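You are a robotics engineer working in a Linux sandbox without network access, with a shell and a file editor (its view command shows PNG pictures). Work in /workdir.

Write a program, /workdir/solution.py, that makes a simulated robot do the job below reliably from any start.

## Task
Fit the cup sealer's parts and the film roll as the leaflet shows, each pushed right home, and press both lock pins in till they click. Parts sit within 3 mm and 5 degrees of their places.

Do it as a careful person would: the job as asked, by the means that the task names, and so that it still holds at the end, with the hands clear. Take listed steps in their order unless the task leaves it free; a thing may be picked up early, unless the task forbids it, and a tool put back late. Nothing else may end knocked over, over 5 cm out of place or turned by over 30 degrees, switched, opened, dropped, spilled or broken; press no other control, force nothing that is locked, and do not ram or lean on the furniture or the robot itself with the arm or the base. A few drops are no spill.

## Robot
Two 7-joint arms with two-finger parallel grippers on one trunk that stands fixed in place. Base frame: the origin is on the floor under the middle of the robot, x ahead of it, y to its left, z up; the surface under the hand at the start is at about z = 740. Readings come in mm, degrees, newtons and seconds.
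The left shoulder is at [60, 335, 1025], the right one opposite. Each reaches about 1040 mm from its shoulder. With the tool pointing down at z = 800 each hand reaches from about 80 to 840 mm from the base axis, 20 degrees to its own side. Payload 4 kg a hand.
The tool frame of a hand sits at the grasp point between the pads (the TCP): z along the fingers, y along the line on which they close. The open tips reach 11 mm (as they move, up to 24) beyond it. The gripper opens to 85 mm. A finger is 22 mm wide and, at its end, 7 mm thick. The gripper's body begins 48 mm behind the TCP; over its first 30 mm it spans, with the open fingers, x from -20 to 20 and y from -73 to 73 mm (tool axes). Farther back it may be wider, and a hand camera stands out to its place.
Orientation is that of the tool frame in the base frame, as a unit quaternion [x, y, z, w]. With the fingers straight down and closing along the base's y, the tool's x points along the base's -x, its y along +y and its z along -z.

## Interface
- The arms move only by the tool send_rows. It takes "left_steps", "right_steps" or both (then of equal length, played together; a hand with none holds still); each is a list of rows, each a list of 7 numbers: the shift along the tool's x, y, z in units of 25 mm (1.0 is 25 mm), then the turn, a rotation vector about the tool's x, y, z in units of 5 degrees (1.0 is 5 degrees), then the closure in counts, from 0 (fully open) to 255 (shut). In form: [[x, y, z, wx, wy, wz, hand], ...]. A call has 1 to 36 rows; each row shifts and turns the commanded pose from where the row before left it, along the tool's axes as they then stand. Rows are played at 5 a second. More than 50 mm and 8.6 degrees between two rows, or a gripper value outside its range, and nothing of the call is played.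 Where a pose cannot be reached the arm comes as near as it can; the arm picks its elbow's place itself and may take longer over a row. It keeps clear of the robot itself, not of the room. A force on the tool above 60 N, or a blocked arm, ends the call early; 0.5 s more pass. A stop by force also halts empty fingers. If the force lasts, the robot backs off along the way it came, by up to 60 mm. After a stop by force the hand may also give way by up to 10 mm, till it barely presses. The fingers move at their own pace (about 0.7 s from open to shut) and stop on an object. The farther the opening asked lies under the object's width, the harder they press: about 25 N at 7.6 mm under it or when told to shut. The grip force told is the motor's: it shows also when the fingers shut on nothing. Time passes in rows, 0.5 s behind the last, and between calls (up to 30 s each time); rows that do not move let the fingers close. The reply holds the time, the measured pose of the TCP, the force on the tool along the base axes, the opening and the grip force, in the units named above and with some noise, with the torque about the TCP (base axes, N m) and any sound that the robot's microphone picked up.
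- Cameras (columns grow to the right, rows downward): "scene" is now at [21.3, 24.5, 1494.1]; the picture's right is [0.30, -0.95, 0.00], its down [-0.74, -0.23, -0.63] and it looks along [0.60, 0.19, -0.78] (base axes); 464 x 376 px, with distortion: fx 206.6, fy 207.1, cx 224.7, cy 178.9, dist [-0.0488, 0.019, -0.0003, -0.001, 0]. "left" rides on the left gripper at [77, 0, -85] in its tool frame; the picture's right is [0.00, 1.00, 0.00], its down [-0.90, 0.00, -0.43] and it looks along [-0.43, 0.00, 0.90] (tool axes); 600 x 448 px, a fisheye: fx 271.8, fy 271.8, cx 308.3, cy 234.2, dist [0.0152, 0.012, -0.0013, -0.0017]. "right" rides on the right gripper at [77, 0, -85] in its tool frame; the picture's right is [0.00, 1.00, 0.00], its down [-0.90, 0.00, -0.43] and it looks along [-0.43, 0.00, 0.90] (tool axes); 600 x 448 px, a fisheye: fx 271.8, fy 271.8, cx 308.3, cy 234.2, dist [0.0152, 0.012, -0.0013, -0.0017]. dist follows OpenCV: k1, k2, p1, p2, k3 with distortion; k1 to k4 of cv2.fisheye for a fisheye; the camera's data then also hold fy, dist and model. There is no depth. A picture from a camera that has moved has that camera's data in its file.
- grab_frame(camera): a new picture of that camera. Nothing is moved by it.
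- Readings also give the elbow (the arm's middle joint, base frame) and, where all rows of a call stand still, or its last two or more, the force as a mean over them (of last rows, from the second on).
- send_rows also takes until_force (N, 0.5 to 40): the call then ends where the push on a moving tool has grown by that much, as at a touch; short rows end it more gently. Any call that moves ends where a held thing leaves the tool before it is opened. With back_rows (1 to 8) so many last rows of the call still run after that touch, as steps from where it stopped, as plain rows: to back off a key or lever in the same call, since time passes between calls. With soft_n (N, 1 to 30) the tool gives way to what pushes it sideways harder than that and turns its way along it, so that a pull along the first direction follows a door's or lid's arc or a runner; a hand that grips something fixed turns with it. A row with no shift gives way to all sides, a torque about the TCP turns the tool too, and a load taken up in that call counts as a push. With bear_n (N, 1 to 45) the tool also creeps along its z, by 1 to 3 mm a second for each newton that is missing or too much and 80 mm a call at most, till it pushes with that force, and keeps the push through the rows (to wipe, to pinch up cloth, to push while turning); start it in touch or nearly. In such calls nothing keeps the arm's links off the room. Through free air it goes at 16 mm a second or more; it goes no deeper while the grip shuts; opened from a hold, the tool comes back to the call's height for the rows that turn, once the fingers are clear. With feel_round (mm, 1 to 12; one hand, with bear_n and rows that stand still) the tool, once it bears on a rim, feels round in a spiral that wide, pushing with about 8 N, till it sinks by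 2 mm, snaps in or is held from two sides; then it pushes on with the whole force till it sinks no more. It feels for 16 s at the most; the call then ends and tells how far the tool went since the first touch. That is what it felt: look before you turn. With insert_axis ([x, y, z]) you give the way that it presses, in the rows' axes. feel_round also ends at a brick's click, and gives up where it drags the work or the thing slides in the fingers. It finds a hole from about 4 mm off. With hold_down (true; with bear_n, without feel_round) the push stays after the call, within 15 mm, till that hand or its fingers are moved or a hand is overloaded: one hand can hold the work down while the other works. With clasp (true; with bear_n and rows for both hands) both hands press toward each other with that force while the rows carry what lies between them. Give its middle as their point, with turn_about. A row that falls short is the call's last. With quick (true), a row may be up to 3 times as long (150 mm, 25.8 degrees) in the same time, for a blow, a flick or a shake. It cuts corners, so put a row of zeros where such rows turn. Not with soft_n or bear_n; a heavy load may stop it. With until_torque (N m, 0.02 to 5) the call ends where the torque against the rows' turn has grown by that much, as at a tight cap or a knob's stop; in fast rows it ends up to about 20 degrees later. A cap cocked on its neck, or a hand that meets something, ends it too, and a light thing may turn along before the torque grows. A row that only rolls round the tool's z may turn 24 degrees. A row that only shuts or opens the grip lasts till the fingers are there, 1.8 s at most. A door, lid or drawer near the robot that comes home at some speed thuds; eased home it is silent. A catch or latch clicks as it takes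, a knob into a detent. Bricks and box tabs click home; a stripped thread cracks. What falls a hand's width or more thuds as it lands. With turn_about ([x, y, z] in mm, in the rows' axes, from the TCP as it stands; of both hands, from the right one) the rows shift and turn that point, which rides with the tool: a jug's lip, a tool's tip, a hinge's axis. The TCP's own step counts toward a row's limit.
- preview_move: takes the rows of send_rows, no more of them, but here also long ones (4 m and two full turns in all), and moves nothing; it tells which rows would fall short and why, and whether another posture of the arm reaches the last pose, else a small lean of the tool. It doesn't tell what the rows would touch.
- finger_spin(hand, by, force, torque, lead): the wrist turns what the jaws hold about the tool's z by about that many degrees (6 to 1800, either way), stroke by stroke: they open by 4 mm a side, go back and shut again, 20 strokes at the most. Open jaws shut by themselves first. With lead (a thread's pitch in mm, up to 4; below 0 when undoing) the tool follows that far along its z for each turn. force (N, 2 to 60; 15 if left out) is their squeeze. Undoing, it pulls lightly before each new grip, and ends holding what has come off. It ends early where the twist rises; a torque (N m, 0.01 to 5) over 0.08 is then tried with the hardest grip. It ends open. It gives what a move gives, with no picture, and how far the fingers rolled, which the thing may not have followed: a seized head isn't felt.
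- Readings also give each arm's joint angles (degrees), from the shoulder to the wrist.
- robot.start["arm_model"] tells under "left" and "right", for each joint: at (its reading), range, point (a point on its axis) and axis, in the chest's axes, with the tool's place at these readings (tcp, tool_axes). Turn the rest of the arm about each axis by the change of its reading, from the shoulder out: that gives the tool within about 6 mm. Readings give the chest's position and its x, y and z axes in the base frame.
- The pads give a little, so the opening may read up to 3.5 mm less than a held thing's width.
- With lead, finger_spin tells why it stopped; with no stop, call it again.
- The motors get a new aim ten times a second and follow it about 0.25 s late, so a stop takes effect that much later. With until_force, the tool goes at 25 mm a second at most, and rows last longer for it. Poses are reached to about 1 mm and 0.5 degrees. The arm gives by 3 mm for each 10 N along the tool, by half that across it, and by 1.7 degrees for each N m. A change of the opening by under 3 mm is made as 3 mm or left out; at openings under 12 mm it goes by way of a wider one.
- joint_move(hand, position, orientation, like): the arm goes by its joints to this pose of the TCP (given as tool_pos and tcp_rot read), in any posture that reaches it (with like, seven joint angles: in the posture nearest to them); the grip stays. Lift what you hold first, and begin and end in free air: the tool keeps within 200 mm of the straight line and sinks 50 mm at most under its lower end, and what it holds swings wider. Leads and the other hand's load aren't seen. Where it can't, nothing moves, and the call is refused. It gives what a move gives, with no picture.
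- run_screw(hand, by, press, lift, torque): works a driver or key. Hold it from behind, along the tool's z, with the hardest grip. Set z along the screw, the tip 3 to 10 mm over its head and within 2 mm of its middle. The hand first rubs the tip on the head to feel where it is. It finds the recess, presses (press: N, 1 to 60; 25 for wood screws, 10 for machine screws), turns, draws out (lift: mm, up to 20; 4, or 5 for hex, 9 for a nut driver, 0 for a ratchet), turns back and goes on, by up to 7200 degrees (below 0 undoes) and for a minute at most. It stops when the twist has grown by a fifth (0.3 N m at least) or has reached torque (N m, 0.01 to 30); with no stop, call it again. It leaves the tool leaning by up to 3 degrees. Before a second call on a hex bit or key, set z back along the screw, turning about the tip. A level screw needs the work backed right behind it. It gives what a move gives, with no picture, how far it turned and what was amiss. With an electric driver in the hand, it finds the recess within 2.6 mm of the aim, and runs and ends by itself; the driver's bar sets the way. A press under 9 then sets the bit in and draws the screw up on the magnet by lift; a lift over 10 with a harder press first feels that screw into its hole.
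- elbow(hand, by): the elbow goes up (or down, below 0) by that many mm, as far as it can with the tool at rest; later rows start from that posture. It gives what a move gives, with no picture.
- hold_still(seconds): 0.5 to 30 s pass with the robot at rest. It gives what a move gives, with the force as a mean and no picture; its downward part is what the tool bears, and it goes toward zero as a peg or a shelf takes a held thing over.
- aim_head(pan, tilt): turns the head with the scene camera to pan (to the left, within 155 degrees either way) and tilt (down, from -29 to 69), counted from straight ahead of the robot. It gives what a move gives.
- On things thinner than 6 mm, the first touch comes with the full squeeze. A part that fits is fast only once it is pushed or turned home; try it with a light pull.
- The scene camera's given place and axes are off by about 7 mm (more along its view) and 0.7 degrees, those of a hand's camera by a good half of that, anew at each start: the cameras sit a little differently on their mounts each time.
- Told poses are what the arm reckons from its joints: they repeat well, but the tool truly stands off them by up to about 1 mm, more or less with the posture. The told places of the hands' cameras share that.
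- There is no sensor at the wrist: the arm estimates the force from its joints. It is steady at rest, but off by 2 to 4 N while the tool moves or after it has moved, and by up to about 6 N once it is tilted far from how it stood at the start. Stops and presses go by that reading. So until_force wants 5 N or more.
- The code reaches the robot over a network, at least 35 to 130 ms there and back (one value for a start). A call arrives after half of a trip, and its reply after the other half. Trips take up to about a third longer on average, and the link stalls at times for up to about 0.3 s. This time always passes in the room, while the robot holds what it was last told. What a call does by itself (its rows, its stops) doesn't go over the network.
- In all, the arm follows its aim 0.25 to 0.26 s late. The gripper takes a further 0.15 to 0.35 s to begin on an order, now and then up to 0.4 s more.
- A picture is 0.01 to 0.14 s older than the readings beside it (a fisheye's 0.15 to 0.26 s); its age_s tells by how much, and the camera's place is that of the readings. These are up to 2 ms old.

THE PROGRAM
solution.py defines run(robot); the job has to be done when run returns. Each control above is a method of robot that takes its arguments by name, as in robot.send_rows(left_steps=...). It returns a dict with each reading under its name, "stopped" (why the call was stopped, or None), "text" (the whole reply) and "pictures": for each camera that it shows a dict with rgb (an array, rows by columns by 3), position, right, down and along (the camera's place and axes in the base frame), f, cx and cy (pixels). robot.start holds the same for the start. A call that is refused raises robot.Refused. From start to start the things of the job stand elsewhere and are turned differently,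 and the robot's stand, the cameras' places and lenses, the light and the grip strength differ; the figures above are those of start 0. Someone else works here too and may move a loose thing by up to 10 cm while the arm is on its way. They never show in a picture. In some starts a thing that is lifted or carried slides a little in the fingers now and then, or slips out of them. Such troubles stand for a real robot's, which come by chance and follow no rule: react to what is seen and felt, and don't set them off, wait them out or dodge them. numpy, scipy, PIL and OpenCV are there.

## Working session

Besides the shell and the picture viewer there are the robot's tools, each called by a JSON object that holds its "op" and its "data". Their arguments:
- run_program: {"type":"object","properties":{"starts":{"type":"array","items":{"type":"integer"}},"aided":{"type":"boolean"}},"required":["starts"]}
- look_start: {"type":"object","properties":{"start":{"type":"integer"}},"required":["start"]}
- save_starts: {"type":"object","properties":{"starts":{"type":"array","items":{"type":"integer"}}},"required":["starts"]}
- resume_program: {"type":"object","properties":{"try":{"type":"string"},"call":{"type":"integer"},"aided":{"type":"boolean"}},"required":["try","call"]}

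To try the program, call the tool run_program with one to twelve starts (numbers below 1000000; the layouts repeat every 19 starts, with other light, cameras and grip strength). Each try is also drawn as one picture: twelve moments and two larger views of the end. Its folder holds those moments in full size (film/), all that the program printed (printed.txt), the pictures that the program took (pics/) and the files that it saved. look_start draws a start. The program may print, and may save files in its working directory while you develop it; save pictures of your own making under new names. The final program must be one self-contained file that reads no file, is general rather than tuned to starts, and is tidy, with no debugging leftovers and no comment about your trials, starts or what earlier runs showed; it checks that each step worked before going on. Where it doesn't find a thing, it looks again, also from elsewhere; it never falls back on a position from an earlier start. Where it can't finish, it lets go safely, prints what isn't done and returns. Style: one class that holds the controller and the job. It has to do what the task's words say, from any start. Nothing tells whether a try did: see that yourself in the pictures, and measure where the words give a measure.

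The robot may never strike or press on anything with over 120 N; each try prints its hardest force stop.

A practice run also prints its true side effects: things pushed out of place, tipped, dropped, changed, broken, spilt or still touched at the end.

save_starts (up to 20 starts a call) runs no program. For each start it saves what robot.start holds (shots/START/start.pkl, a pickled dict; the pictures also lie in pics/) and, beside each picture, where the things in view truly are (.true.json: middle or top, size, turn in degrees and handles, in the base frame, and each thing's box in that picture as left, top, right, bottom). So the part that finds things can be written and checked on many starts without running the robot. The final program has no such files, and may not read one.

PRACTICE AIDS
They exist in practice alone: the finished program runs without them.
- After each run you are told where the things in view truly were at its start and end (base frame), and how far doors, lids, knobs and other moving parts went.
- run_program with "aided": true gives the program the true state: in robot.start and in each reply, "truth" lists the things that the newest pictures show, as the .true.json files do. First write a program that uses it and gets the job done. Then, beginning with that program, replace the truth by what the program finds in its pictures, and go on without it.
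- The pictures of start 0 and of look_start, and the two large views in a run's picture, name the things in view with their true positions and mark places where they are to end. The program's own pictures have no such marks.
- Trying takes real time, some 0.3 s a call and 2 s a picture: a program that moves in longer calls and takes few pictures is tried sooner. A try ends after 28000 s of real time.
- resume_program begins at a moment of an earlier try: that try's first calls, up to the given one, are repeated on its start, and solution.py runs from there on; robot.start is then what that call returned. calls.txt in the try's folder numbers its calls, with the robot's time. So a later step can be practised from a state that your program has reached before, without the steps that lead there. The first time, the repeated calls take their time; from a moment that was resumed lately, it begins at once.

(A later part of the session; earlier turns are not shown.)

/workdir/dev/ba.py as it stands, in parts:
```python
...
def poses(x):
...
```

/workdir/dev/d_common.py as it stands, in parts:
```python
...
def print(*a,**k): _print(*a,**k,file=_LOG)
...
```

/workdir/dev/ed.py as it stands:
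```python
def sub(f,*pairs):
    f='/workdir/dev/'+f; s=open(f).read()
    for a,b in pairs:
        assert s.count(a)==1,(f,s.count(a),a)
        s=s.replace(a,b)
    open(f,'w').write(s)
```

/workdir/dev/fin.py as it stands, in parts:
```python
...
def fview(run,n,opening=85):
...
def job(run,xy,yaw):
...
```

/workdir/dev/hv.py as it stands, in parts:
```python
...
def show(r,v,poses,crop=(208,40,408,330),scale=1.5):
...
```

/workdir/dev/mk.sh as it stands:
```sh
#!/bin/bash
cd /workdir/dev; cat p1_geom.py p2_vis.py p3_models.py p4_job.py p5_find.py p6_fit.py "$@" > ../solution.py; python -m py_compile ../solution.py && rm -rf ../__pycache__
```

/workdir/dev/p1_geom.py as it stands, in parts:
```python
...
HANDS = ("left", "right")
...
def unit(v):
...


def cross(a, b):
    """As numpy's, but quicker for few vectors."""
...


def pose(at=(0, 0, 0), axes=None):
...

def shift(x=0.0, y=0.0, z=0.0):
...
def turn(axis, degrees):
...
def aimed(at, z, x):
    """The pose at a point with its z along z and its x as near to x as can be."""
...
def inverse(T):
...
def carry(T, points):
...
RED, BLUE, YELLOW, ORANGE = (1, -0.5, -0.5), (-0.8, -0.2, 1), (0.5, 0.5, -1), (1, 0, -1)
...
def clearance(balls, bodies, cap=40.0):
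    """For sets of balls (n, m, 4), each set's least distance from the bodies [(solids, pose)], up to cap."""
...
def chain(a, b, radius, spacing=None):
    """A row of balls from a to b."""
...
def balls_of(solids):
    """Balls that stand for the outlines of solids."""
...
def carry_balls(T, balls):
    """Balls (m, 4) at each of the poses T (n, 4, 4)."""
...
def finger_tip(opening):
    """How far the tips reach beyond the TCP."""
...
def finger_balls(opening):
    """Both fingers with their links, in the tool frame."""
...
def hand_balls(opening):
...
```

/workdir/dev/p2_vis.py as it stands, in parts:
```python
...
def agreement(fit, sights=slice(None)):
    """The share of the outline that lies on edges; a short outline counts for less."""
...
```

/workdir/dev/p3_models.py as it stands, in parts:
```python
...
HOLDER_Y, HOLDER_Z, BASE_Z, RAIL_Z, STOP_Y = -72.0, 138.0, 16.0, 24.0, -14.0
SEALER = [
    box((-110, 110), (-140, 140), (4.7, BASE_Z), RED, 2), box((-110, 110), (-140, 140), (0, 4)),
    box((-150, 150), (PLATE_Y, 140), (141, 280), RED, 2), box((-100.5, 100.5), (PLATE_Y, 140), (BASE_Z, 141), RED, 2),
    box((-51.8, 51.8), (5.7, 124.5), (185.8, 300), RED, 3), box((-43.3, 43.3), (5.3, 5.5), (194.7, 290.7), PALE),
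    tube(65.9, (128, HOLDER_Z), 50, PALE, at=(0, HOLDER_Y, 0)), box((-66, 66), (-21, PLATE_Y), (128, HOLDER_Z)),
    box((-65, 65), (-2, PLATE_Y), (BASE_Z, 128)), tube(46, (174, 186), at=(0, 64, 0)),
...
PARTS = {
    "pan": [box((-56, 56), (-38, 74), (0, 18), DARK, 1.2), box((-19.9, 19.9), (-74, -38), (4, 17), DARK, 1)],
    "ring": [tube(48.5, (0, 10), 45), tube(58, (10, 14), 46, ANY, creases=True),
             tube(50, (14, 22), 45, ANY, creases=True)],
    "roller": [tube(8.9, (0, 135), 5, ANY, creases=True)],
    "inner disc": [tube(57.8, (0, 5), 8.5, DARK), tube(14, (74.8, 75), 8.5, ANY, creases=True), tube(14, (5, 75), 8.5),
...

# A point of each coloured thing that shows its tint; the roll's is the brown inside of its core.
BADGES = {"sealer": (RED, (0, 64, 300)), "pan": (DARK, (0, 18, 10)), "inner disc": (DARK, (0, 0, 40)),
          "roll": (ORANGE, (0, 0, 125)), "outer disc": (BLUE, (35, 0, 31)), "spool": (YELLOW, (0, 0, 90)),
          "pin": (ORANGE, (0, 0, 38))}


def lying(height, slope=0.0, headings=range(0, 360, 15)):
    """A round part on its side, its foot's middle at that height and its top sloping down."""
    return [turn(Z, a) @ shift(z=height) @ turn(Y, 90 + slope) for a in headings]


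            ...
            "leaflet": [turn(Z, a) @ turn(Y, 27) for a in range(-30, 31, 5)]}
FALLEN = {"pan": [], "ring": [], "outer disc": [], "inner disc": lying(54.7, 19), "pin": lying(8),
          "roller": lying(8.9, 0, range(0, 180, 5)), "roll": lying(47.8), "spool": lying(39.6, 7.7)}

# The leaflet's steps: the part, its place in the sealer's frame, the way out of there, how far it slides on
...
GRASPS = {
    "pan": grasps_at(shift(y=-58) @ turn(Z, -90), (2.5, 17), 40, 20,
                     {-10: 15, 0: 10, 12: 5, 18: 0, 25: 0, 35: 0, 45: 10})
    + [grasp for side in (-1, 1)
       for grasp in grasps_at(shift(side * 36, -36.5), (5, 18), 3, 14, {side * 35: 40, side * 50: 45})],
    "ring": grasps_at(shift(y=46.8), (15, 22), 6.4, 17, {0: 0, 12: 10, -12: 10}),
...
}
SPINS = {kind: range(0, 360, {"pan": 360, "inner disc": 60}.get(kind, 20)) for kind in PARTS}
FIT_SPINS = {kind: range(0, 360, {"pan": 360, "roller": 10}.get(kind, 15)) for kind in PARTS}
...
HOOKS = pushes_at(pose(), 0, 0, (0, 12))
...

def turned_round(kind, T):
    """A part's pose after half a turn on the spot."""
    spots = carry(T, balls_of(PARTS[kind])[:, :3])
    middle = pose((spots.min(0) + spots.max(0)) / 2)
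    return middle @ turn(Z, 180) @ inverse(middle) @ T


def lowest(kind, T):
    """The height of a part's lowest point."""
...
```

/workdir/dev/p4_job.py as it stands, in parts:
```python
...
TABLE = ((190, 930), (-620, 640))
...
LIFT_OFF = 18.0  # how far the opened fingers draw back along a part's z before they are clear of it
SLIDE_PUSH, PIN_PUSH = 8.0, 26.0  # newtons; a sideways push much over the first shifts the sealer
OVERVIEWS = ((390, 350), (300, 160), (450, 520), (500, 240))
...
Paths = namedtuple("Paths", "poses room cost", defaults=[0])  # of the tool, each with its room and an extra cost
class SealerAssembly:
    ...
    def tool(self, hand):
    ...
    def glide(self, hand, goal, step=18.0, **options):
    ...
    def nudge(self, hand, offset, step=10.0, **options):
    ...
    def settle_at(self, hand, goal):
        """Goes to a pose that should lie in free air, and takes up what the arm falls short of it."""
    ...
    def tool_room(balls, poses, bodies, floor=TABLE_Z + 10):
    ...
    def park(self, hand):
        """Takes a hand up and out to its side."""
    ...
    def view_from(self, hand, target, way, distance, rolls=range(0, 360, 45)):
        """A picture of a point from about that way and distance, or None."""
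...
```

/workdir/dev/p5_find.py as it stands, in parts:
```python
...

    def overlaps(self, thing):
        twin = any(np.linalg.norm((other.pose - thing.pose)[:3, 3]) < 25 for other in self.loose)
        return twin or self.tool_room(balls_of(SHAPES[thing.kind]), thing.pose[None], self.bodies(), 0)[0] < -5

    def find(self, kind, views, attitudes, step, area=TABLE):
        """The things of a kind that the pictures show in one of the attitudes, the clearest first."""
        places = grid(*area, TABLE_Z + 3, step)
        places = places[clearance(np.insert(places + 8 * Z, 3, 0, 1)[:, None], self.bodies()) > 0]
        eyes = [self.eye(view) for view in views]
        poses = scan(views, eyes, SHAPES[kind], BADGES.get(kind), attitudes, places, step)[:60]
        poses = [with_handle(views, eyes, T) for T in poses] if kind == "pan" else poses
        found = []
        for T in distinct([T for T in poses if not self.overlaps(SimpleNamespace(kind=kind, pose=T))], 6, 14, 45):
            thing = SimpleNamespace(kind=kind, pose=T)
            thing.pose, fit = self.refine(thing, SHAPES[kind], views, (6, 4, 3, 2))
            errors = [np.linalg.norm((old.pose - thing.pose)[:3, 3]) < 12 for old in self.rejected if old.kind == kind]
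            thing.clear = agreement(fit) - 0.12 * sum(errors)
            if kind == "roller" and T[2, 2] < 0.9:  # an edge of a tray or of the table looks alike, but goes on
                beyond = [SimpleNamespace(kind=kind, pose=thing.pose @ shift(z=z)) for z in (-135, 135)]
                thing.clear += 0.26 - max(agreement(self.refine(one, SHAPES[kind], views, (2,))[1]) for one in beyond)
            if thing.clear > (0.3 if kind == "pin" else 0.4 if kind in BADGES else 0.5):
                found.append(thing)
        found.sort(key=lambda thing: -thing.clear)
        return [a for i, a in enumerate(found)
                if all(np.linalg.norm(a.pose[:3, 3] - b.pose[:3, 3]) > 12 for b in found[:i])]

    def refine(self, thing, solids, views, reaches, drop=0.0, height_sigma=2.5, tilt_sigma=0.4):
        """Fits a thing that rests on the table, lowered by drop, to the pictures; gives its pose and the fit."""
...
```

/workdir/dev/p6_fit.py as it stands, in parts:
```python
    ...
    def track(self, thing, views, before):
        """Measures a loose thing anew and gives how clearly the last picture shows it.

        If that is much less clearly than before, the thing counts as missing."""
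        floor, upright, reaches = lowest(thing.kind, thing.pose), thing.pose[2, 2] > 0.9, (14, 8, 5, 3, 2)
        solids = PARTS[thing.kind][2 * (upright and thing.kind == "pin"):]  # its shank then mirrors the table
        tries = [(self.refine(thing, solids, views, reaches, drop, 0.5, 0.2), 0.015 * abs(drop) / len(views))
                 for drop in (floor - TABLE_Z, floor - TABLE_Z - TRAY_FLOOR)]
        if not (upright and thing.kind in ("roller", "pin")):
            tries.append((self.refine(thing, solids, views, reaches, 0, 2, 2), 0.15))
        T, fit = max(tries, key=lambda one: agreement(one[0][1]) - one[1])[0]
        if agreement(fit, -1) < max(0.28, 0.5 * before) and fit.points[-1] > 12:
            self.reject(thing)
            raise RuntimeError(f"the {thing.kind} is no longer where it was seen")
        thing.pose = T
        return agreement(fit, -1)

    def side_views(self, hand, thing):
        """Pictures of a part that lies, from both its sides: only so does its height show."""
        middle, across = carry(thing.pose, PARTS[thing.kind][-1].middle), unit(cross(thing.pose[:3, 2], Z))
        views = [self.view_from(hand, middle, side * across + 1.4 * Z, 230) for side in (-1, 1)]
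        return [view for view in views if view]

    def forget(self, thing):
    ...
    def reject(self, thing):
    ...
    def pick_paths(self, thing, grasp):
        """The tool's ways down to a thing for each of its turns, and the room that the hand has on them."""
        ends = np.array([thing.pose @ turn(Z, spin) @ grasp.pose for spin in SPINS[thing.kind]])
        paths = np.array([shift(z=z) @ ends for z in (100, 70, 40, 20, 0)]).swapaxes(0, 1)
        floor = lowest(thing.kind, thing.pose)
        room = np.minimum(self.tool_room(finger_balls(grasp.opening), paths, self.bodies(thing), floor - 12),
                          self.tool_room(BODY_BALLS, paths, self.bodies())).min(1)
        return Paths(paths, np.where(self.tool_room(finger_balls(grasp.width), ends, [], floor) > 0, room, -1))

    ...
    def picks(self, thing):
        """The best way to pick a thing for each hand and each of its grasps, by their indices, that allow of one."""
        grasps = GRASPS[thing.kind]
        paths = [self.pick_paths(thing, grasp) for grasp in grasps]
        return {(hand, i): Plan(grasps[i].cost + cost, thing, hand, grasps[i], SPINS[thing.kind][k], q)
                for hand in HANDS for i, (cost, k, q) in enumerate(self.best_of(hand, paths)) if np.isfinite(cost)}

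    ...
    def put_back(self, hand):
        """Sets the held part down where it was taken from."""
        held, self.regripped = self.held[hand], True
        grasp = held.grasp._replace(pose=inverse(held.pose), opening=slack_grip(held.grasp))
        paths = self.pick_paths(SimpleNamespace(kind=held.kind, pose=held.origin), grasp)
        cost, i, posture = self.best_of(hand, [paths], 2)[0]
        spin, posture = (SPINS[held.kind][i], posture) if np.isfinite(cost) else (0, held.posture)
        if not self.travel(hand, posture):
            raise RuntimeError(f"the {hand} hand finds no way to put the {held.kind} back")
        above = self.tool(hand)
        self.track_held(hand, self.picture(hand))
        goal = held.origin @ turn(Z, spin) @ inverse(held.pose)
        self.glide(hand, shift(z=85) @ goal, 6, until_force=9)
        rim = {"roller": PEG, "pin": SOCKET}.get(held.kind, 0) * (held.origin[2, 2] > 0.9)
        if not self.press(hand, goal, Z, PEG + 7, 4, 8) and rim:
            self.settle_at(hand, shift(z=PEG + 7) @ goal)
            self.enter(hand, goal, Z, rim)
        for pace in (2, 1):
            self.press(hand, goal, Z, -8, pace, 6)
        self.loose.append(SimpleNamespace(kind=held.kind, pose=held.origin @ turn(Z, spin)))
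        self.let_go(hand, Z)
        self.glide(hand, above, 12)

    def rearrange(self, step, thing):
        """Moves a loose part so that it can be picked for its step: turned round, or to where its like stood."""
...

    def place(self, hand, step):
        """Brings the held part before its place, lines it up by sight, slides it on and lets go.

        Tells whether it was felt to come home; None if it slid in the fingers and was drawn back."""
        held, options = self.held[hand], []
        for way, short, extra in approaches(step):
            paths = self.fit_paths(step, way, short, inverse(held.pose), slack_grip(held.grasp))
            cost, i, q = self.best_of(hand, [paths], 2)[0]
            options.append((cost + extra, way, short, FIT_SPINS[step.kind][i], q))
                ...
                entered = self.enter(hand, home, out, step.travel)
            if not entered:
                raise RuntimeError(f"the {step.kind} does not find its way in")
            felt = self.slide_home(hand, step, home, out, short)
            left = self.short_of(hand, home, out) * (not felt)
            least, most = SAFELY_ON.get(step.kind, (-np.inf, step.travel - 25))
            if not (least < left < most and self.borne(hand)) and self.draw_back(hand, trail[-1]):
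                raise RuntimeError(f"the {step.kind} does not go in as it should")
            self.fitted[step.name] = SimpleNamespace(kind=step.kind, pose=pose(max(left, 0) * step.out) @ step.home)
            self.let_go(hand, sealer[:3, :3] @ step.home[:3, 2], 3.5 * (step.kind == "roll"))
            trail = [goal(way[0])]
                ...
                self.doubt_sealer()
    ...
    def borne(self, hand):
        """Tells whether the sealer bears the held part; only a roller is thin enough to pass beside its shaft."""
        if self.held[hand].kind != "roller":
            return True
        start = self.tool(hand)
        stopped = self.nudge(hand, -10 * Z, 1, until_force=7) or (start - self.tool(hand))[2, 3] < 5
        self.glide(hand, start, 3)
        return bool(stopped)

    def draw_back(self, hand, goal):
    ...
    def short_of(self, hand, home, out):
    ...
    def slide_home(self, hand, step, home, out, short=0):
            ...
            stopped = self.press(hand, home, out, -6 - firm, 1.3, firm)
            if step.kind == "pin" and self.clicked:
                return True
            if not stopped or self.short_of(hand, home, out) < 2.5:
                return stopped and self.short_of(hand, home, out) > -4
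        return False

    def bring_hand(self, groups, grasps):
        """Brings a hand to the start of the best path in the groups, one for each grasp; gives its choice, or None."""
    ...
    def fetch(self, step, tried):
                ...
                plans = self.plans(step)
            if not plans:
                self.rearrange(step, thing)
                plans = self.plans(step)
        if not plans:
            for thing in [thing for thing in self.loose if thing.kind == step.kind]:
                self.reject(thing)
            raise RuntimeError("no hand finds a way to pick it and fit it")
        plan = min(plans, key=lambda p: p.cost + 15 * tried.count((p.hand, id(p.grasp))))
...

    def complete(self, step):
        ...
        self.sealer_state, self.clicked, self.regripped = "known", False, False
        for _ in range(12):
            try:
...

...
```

View /tmp/o.png

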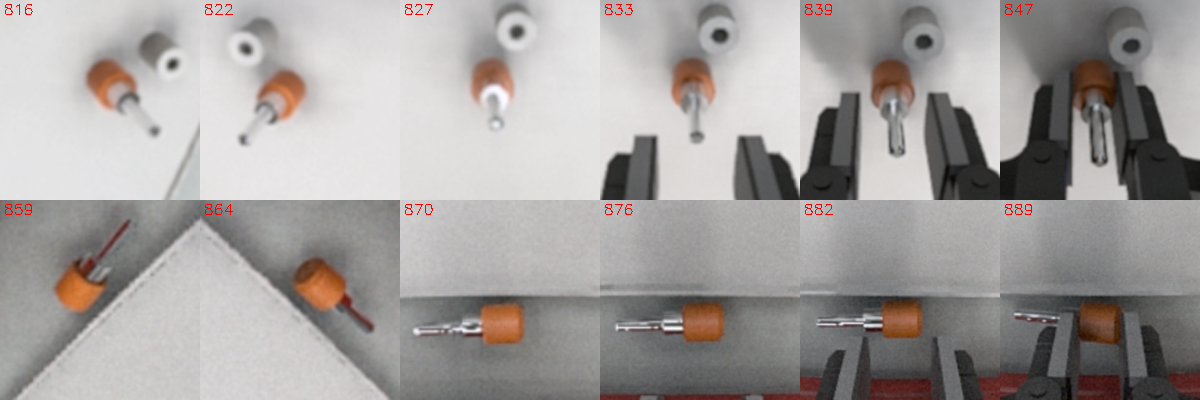

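```bash
cd /workdir/dev; export OMP_NUM_THREADS=1 OPENBLAS_NUM_THREADS=1; cat > /tmp/a.py <<'EOF'
exec(open('/workdir/dev/fin.py').read())
from multiprocessing import Pool
def one(a):
    run,xy,yaw,sets,at=a; j=job(run,xy,yaw); out=[]
    for ns in sets:
        views=[fview(run,n,30) for n in ns]; t=time.time(); r=[]
        for h in range(0,360,20):
            th=SimpleNamespace(kind='pin',pose=pose(at)@turn(Z,h)@turn(Y,90)@shift(z=-37.5)); T,f=j.refine(th,PARTS['pin'],views,(14,8,5,3,2),0,0.5,0.2)
            r.append((agreement(f),np.degrees(np.arctan2(T[1,2],T[0,2])),carry(T,(0,0,37.5))))
        r.sort(key=lambda a:-a[0]); out.append(f'{run[9:]} {ns} {time.time()-t:.1f}s {r[0][2]} '+' '.join(f'{h:.0f}:{a:.2f}' for a,h,_ in r[:7]))
    return '\n'.join(out)
with Pool(2) as p: print('\n'.join(p.map(one,[('021_start211',(582,89),-90,[(779,785,791),(804,807,812),(816,822),(816,822,827),(816,822,827,833,839)],np.array((423,398,754.))),('021_start220',(475,101),1,[(797,802),(859,864),(859,864,870),(859,864,870,876,882)],np.array((495,295,748.)))])))
ims=[cv2.imread(glob.glob(f'/workdir/runs/021_start211/pics/{n}_*.png')[0])[130:400,160:460] for n in (753,851,860,872)]
cv2.imwrite('/tmp/o.png',(255*(np.hstack(ims)/255)**.7).astype('u1'))
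EOF
python /tmp/a.py; cd ../runs; grep -n grab 021_start211/calls.txt | wc -l; ls 021_start211/pics/*.png | sed 's/.*pics.//;s/_.*//' | sort -n | awk '$1>868 && $1<960' | tr '\n' ' '
```

```text
211 (779, 785, 791) 1.7s [424.5 396.2 754.1] 161:0.38 -18:0.37 -4:0.36 79:0.32 57:0.30 -99:0.29 179:0.28
211 (804, 807, 812) 1.8s [425.2 396.5 754. ] 56:0.44 38:0.41 23:0.39 -121:0.36 -161:0.35 80:0.34 -139:0.33
211 (816, 822) 2.1s [424.2 397.2 754.1] 157:0.48 -33:0.45 -22:0.35 143:0.33 56:0.32 41:0.32 3:0.28
211 (816, 822, 827) 1.8s [424.2 397.1 754.1] 157:0.38 68:0.35 58:0.34 -33:0.34 41:0.31 144:0.31 -22:0.30
211 (816, 822, 827, 833, 839) 2.4s [424.7 397.7 754.1] 66:0.35 -113:0.35 54:0.32 -101:0.31 158:0.28 39:0.27 -23:0.25
220 (797, 802) 1.0s [497.  285.5 748. ] -2:0.57 179:0.47 -160:0.42 13:0.40 142:0.40 78:0.39 101:0.35
220 (859, 864) 0.9s [496.6 287.2 747.9] -25:0.45 -36:0.40 -138:0.38 -155:0.37 101:0.35 -3:0.35 -119:0.35
220 (859, 864, 870) 1.7s [496.7 286.8 748. ] 4:0.67 -25:0.39 -176:0.35 -156:0.35 -41:0.33 164:0.32 -5:0.31
220 (859, 864, 870, 876, 882) 2.9s [495.6 286.5 747.9] 6:0.59 16:0.41 -25:0.36 -7:0.33 170:0.32 -155:0.31 -174:0.29
157
872 890 904 913 920 928 934 940 946 949 954 958 
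```

View /tmp/o.png

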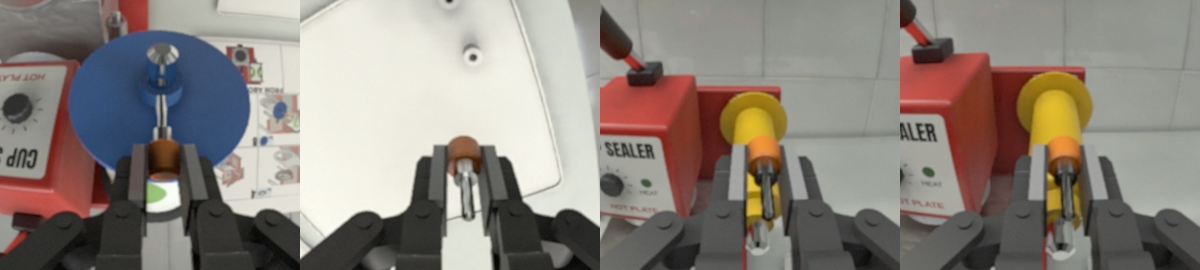

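```bash
cd /workdir/dev; export OMP_NUM_THREADS=1 OPENBLAS_NUM_THREADS=1
cat > /tmp/e.py <<'EOF'
from ed import sub
sub('p3_models.py',
('''"inner disc": lying(54.7, 19), "pin": lying(8),
''','''"inner disc": lying(54.7, 19),
          "pin": lying(8, 0, range(0, 360, 10)) + [shift(z=45) @ turn(X, 180)],
'''),
('''def lying(height''','''def lying(height'''),
('''# A point of each coloured''','''KNOB = (0, 0, 37.5)  # the middle of a pin's

# A point of each coloured'''),
('''"pin": (ORANGE, (0, 0, 38))}''','''"pin": (ORANGE, KNOB)}'''),
('''SPINS = {kind: range(0, 360, {"pan": 360, "inner disc": 60}.get(kind, 20))''','''SPINS = {kind: range(0, 360, {"pan": 360, "inner disc": 60}.get(kind, 20))'''),
('''def turned_round(''','''def spins_of(kind, T):
    """The turns about a part's axis at which it may be taken; one that lies leaves few, so they are tried finely."""
    return SPINS[kind] if T[2, 2] > 0.9 else range(0, 360, 60 if kind == "inner disc" else 6)


def turned_round('''))
s=open('p3_models.py').read().replace("# the middle of a pin's\n","# the middle of a pin's knob\n"); open('p3_models.py','w').write(s)
sub('p5_find.py',
('''        places = places[clearance(''','''        if kind == "pin" and kind in self.lost_at:
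            places[self.over_base(places), 2] += BASE_Z - 3
        places = places[clearance('''),
('''    def overlaps(self''','''    def over_base(self, points):
        return (np.abs(carry(inverse(self.sealer), points)[..., :2]) < SEALER[0].half[:2]).all(-1)

    def overlaps(self'''))
sub('p6_fit.py',
('''        floor, upright, reaches = lowest(thing.kind, thing.pose), thing.pose[2, 2] > 0.9, (14, 8, 5, 3, 2)
''','''        upright, reaches = thing.pose[2, 2] > 0.9, (14, 8, 5, 3, 2)
        if thing.kind == "pin" and not upright and not before:
            self.find_shank(thing, views)
        floor = lowest(thing.kind, thing.pose) - BASE_Z * self.over_base(carry(thing.pose, PARTS[thing.kind][-1].middle))
'''),
('''    def side_views(self, hand, thing):
        """Pictures of a part that lies, from both its sides: only so does its height show."""
        middle, across = carry(thing.pose, PARTS[thing.kind][-1].middle), unit(cross(thing.pose[:3, 2], Z))
        views = [self.view_from(hand, middle, side * across + 1.4 * Z, 230) for side in (-1, 1)]
''','''    def find_shank(self, pin, views):
        """Finds out which way a fallen pin lies; from afar only its knob shows, which looks alike from all sides."""
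        knob, tries = carry(pin.pose, KNOB), []
        for bonus, T in [(0.03, pin.pose)] + [(0, T) for T in FALLEN["pin"]]:
            pin.pose = pose(knob - carry(T, KNOB)) @ T
            T, fit = self.refine(pin, PARTS["pin"], views, (8, 4, 2), 0, 3, 0.2)
            tries.append((agreement(fit) + bonus, T))
        pin.pose = max(tries, key=lambda one: one[0])[1]

    def side_views(self, hand, thing):
        """Pictures of a fallen part from its sides: only so does its height show."""
        middle, across = carry(thing.pose, PARTS[thing.kind][-1].middle), unit(cross(thing.pose[:3, 2] + 0.01 * X, Z))
        sides = (0, 90, 180, 270) if thing.kind == "pin" else (180, 0)
        views = [self.view_from(hand, middle, carry(turn(Z, side), across) + 1.4 * Z, 230) for side in sides]
'''),
('''for spin in SPINS[thing.kind]])''','''for spin in spins_of(thing.kind, thing.pose)])'''),
('''        grasps = GRASPS[thing.kind]
        paths = [self.pick_paths''','''        grasps, spins = GRASPS[thing.kind], spins_of(thing.kind, thing.pose)
        paths = [self.pick_paths'''),
('''grasps[i], SPINS[thing.kind][k], q)''','''grasps[i], spins[k], q)'''),
('''(SPINS[held.kind][i], posture) if''','''(spins_of(held.kind, held.origin)[i], posture) if'''),
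('''    def place(self, hand, step):''','''    def shoves(self, thing):
        """Paths on which the shut fingers push a part along the table to where there is more room round it."""
        balls, bodies, fingers = balls_of(PARTS[thing.kind]), self.bodies(thing), finger_balls(0)
        spots = carry_balls(thing.pose[None], balls)[0]
        middle = carry(thing.pose, KNOB) if thing.kind == "pin" else spots[:, :3].mean(0)
        middle[2] = lowest(thing.kind, thing.pose) + (25 if thing.pose[2, 2] < -0.9 else 7)
        leans = np.array([aimed((0, 0, 0), heading(a, rise), heading(a)) @ turn(Z, roll) @ shift(z=-finger_tip(0))
                          for a in range(0, 360, 45) for rise in (-80, -60, -45) for roll in range(0, 360, 90)])
        tips = carry_balls(leans, fingers)
        leans[:, 2, 3] -= (tips[..., 2] - tips[..., 3]).min(1)
        found = []
        for way in (heading(a) for a in range(0, 360, 30)):
            end, offsets = middle + SHOVE * way, spots[:, :3] - middle
            moved = np.array([pose(way * share * SHOVE + 3 * Z) @ thing.pose for share in (0.3, 0.6, 1)])
            if self.tool_room(balls, moved, bodies, 0).min() < 0 or (np.abs(end[:2] - np.mean(TABLE, 1)) > (300, 540)).any():
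                continue
            cost = 120 - clearance(chain(end + 30 * Z, end + 200 * Z, 20)[None], bodies, 120)[0] + 30 * self.random.random()
            rear = (spots[:, 3] - offsets @ way)[np.abs(offsets @ cross(way, Z)) < 12 + spots[:, 3]].max()
            for start in (middle - way * (rear + gap) for gap in (12, 24)):
                corners = [start + 45 * Z, start + 20 * Z, *np.linspace(start, end, 4), end + 45 * Z]
                paths = np.array([pose(corner) @ leans for corner in corners]).swapaxes(0, 1)
                paths = paths[self.tool_room(fingers, paths[:, :3], [(PARTS[thing.kind], thing.pose)], 0).min(1) > 2]
                room = self.tool_room(hand_balls(0), paths, bodies, 0).min(1)
                found += [(cost + 2 * max(16 - r, 0), r, path) for r, path in zip(room, paths) if r > 5]
        found = sorted(found, key=lambda one: one[0])[:120]
        return found and Paths(*(np.array([one[i] for one in found]) for i in (2, 1, 0)))

    def dislodge(self, step, thing):
        """Looks closely at a part that no hand can take and, if that holds, shoves it into the open or topples it."""
        hand = HANDS[bool(thing.pose[1, 3] < self.sealer[1, 3])]
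        self.park(HANDS[hand == "left"])
        views = self.side_views(hand, thing)
        if views:
            self.track(thing, views, 0)
        if self.plans(step):
            return
        paths = self.shoves(thing)
        chosen = paths and self.bring_hand([paths], HOOKS[:1])
        if not chosen:
            return self.reject(thing)
        hand, path = chosen[0], paths.poses[chosen[2]]
        self.forget(thing)
        self.lost_at[thing.kind] = path[-2, :2, 3]
        try:
            self.settle_at(hand, path[2])
            if self.glide(hand, path[-2], 4, until_force=9):
                self.glide(hand, path[-2], 2, until_force=7)
        finally:
            self.nudge(hand, 45 * Z, 8)

    def place(self, hand, step):'''),
('''            self.fitted[step.name] = SimpleNamespace(kind=step.kind, pose=pose(max(left, 0) * step.out) @ step.home)
''','''            if step.kind == "pan" and abs(held.grasp.pose[0, 3]) > 20:
                self.centre(hand, sealer[:3, 0] * np.sign(held.grasp.pose[0, 3]))
            self.fitted[step.name] = SimpleNamespace(kind=step.kind, pose=pose(max(left, 0) * step.out) @ step.home)
'''),
('''        """Tells whether the sealer bears the held part; only a roller is thin enough to pass beside its shaft."""
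        if self.held[hand].kind != "roller":
            return True
        start = self.tool(hand)
        stopped = self.nudge(hand, -10 * Z, 1, until_force=7) or (start - self.tool(hand))[2, 3] < 5
        self.glide(hand, start, 3)
        return bool(stopped)
''','''        """Tells whether the sealer bears the held part: a roller may pass beside its shaft, a pin beside its hole."""
        kind, start = self.held[hand].kind, self.tool(hand)
        if kind != "roller" and (kind != "pin" or self.clicked):
            return True
        way = -Z if kind == "roller" else -self.sealer[:3, 1]
        stopped = self.nudge(hand, 10 * way, 1, until_force=7) or (self.tool(hand) - start)[:3, 3] @ way < 5
        self.glide(hand, start, 3)
        return bool(stopped)

    def centre(self, hand, side):
        """Centres a pan held at one side by feeling for the rail there, lest its other side stay on top of a rail."""
        self.nudge(hand, 4 * side, 0.7, until_force=5)
        self.nudge(hand, -1.2 * side)
'''),
('''            if step.kind == "pin" and self.clicked:
                return True
            if not stopped or self.short_of(hand, home, out) < 2.5:
''','''            if step.kind == "pin":
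                if self.clicked or not stopped:
                    return self.clicked
            elif not stopped or self.short_of(hand, home, out) < 2.5:
'''),
('''            if not plans:
                self.rearrange(step, thing)
                plans = self.plans(step)
        if not plans:
            for thing in [thing for thing in self.loose if thing.kind == step.kind]:
                self.reject(thing)
''','''            if not plans and (thing.kind != "pin" or thing.pose[2, 2] > 0.9):
                self.rearrange(step, thing)
                plans = self.plans(step)
        if not plans:
            for thing in [thing for thing in self.loose if thing.kind == step.kind][:1]:
                hemmed_in = clearance(carry_balls(thing.pose[None], balls_of(PARTS[thing.kind])), self.bodies(thing), 99) < 90
                if hemmed_in or thing.kind == "pin":
                    self.dislodge(step, thing)
                else:
                    self.reject(thing)
'''),
('''for _ in range(12):''','''for _ in range(15):'''))
sub('p4_job.py',('''SLIDE_PUSH, PIN_PUSH''','''SHOVE = 85.0  # how far a part is pushed along the table when no hand can take it where it is\nSLIDE_PUSH, PIN_PUSH'''))
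EOF
PYTHONPATH=.:$PYTHONPATH python /tmp/e.py; ./mk.sh; ls ../runs/021_start210/pics/*.json | sed 's/.*pics.//;s/_.*//' | sort -n | tail -13 | tr '\n' ' '; cat > /tmp/a.py <<'EOF'
exec(open('/workdir/dev/fin.py').read())
from multiprocessing import Pool
def one(a):
    run,xy,yaw,sets,at=a; j=job(run,xy,yaw); out=[]
    for ns in sets:
        views=[fview(run,n,30) for n in ns]; t=time.time()
        th=SimpleNamespace(kind='pin',pose=pose(at)@turn(Z,100)@turn(Y,90)@shift(z=-37.5)); j.loose=[th]
        try: c=j.track(th,views,0)
        except RuntimeError as e: c=-1
        out.append(f'{run[9:]} {ns} {time.time()-t:.1f}s {carry(th.pose,KNOB)} axis {th.pose[:3,2].round(2).tolist()} {c:.2f}')
    return '\n'.join(out)
ns=sorted(int(os.path.basename(f).split('_')[0]) for f in glob.glob('/workdir/runs/021_start210/pics/*.png'))[-10:]
with Pool(2) as p: print('\n'.join(p.map(one,[('021_start211',(582,89),-90,[(779,785),(779,785,791),(804,807,812),(816,822),(816,822,827)],np.array((423,398,754.))),('021_start220',(475,101),1,[(797,802),(859,864),(859,864,870)],np.array((495,290,748.))),('021_start210',(477,-2),-94,[ns[:2],ns[:3]],np.array((262,258,754.)))],1)))
EOF
python /tmp/a.py
```

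```text
655 661 667 684 689 694 698 704 711 715 722 728 734 211 (779, 785) 2.5s [424.9 396.3 753.8] axis [-0.0, -0.0, -1.0] 0.81
211 (779, 785, 791) 3.6s [424.8 396.3 753.8] axis [-0.0, -0.0, -1.0] 0.74
211 (804, 807, 812) 3.1s [425.2 396.2 753.5] axis [0.0, 0.0, -1.0] 0.60
211 (816, 822) 1.8s [424.7 396.6 753.6] axis [0.0, 0.0, -1.0] 0.79
211 (816, 822, 827) 2.6s [424.6 396.7 753.6] axis [-0.0, -0.0, -1.0] 0.73
220 (797, 802) 1.3s [497.1 285.5 748.6] axis [1.0, -0.04, -0.0] 0.35
220 (859, 864) 1.5s [497.4 286.6 748.6] axis [1.0, 0.05, 0.0] 0.72
220 (859, 864, 870) 2.9s [497.3 286.5 748.5] axis [1.0, 0.05, 0.0] 0.41
210 [684, 689] 1.8s [265.5 257.5 754.8] axis [-0.97, 0.25, 0.0] -1.00
210 [684, 689, 694] 2.3s [261.7 262.3 754.6] axis [0.46, 0.89, -0.0] 0.31
```

```bash
cd /workdir/dev; ls; wc -l p*.py ../solution.py; cat mk.sh; grep -n '.\{121,\}' ../solution.py | head
```

```text
S1.pkl
across_data.py
arm_left.pkl
av.py
ba.py
ba1.pkl
bak
base.py
d1.py
d2.py
d_common.py
d_side.py
dg.py
diag.py
diag2.py
dv.py
e1.py
e2.py
e3.py
e4.py
ed.py
fake.py
feas.py
fin.py
held1.py
held_data.py
hv.py
kin0.py
lg.sh
log.txt
m1.py
m2.py
m3.py
m4.py
m5.py
mk.sh
mont.py
mv.py
off.py
p1_geom.py
p2_vis.py
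p3_models.py
p4_job.py
p4_old.py
p5_find.py
p6_fit.py
p6_old.py
pick_data.py
rect.py
t_det.py
tr.py
tri.py
   293 p1_geom.py
   404 p2_vis.py
   203 p3_models.py
   309 p4_job.py
   457 p4_old.py
   171 p5_find.py
   606 p6_fit.py
   285 p6_old.py
    15 pick_data.py
  1986 ../solution.py
  4729 total
#!/bin/bash
cd /workdir/dev; cat p1_geom.py p2_vis.py p3_models.py p4_job.py p5_find.py p6_fit.py "$@" > ../solution.py; python -m py_compile ../solution.py && rm -rf ../__pycache__
1391:        floor = lowest(thing.kind, thing.pose) - BASE_Z * self.over_base(carry(thing.pose, PARTS[thing.kind][-1].middle))
1652:            if self.tool_room(balls, moved, bodies, 0).min() < 0 or (np.abs(end[:2] - np.mean(TABLE, 1)) > (300, 540)).any():
1654:            cost = 120 - clearance(chain(end + 30 * Z, end + 200 * Z, 20)[None], bodies, 120)[0] + 30 * self.random.random()
1920:                hemmed_in = clearance(carry_balls(thing.pose[None], balls_of(PARTS[thing.kind])), self.bodies(thing), 99) < 90
```

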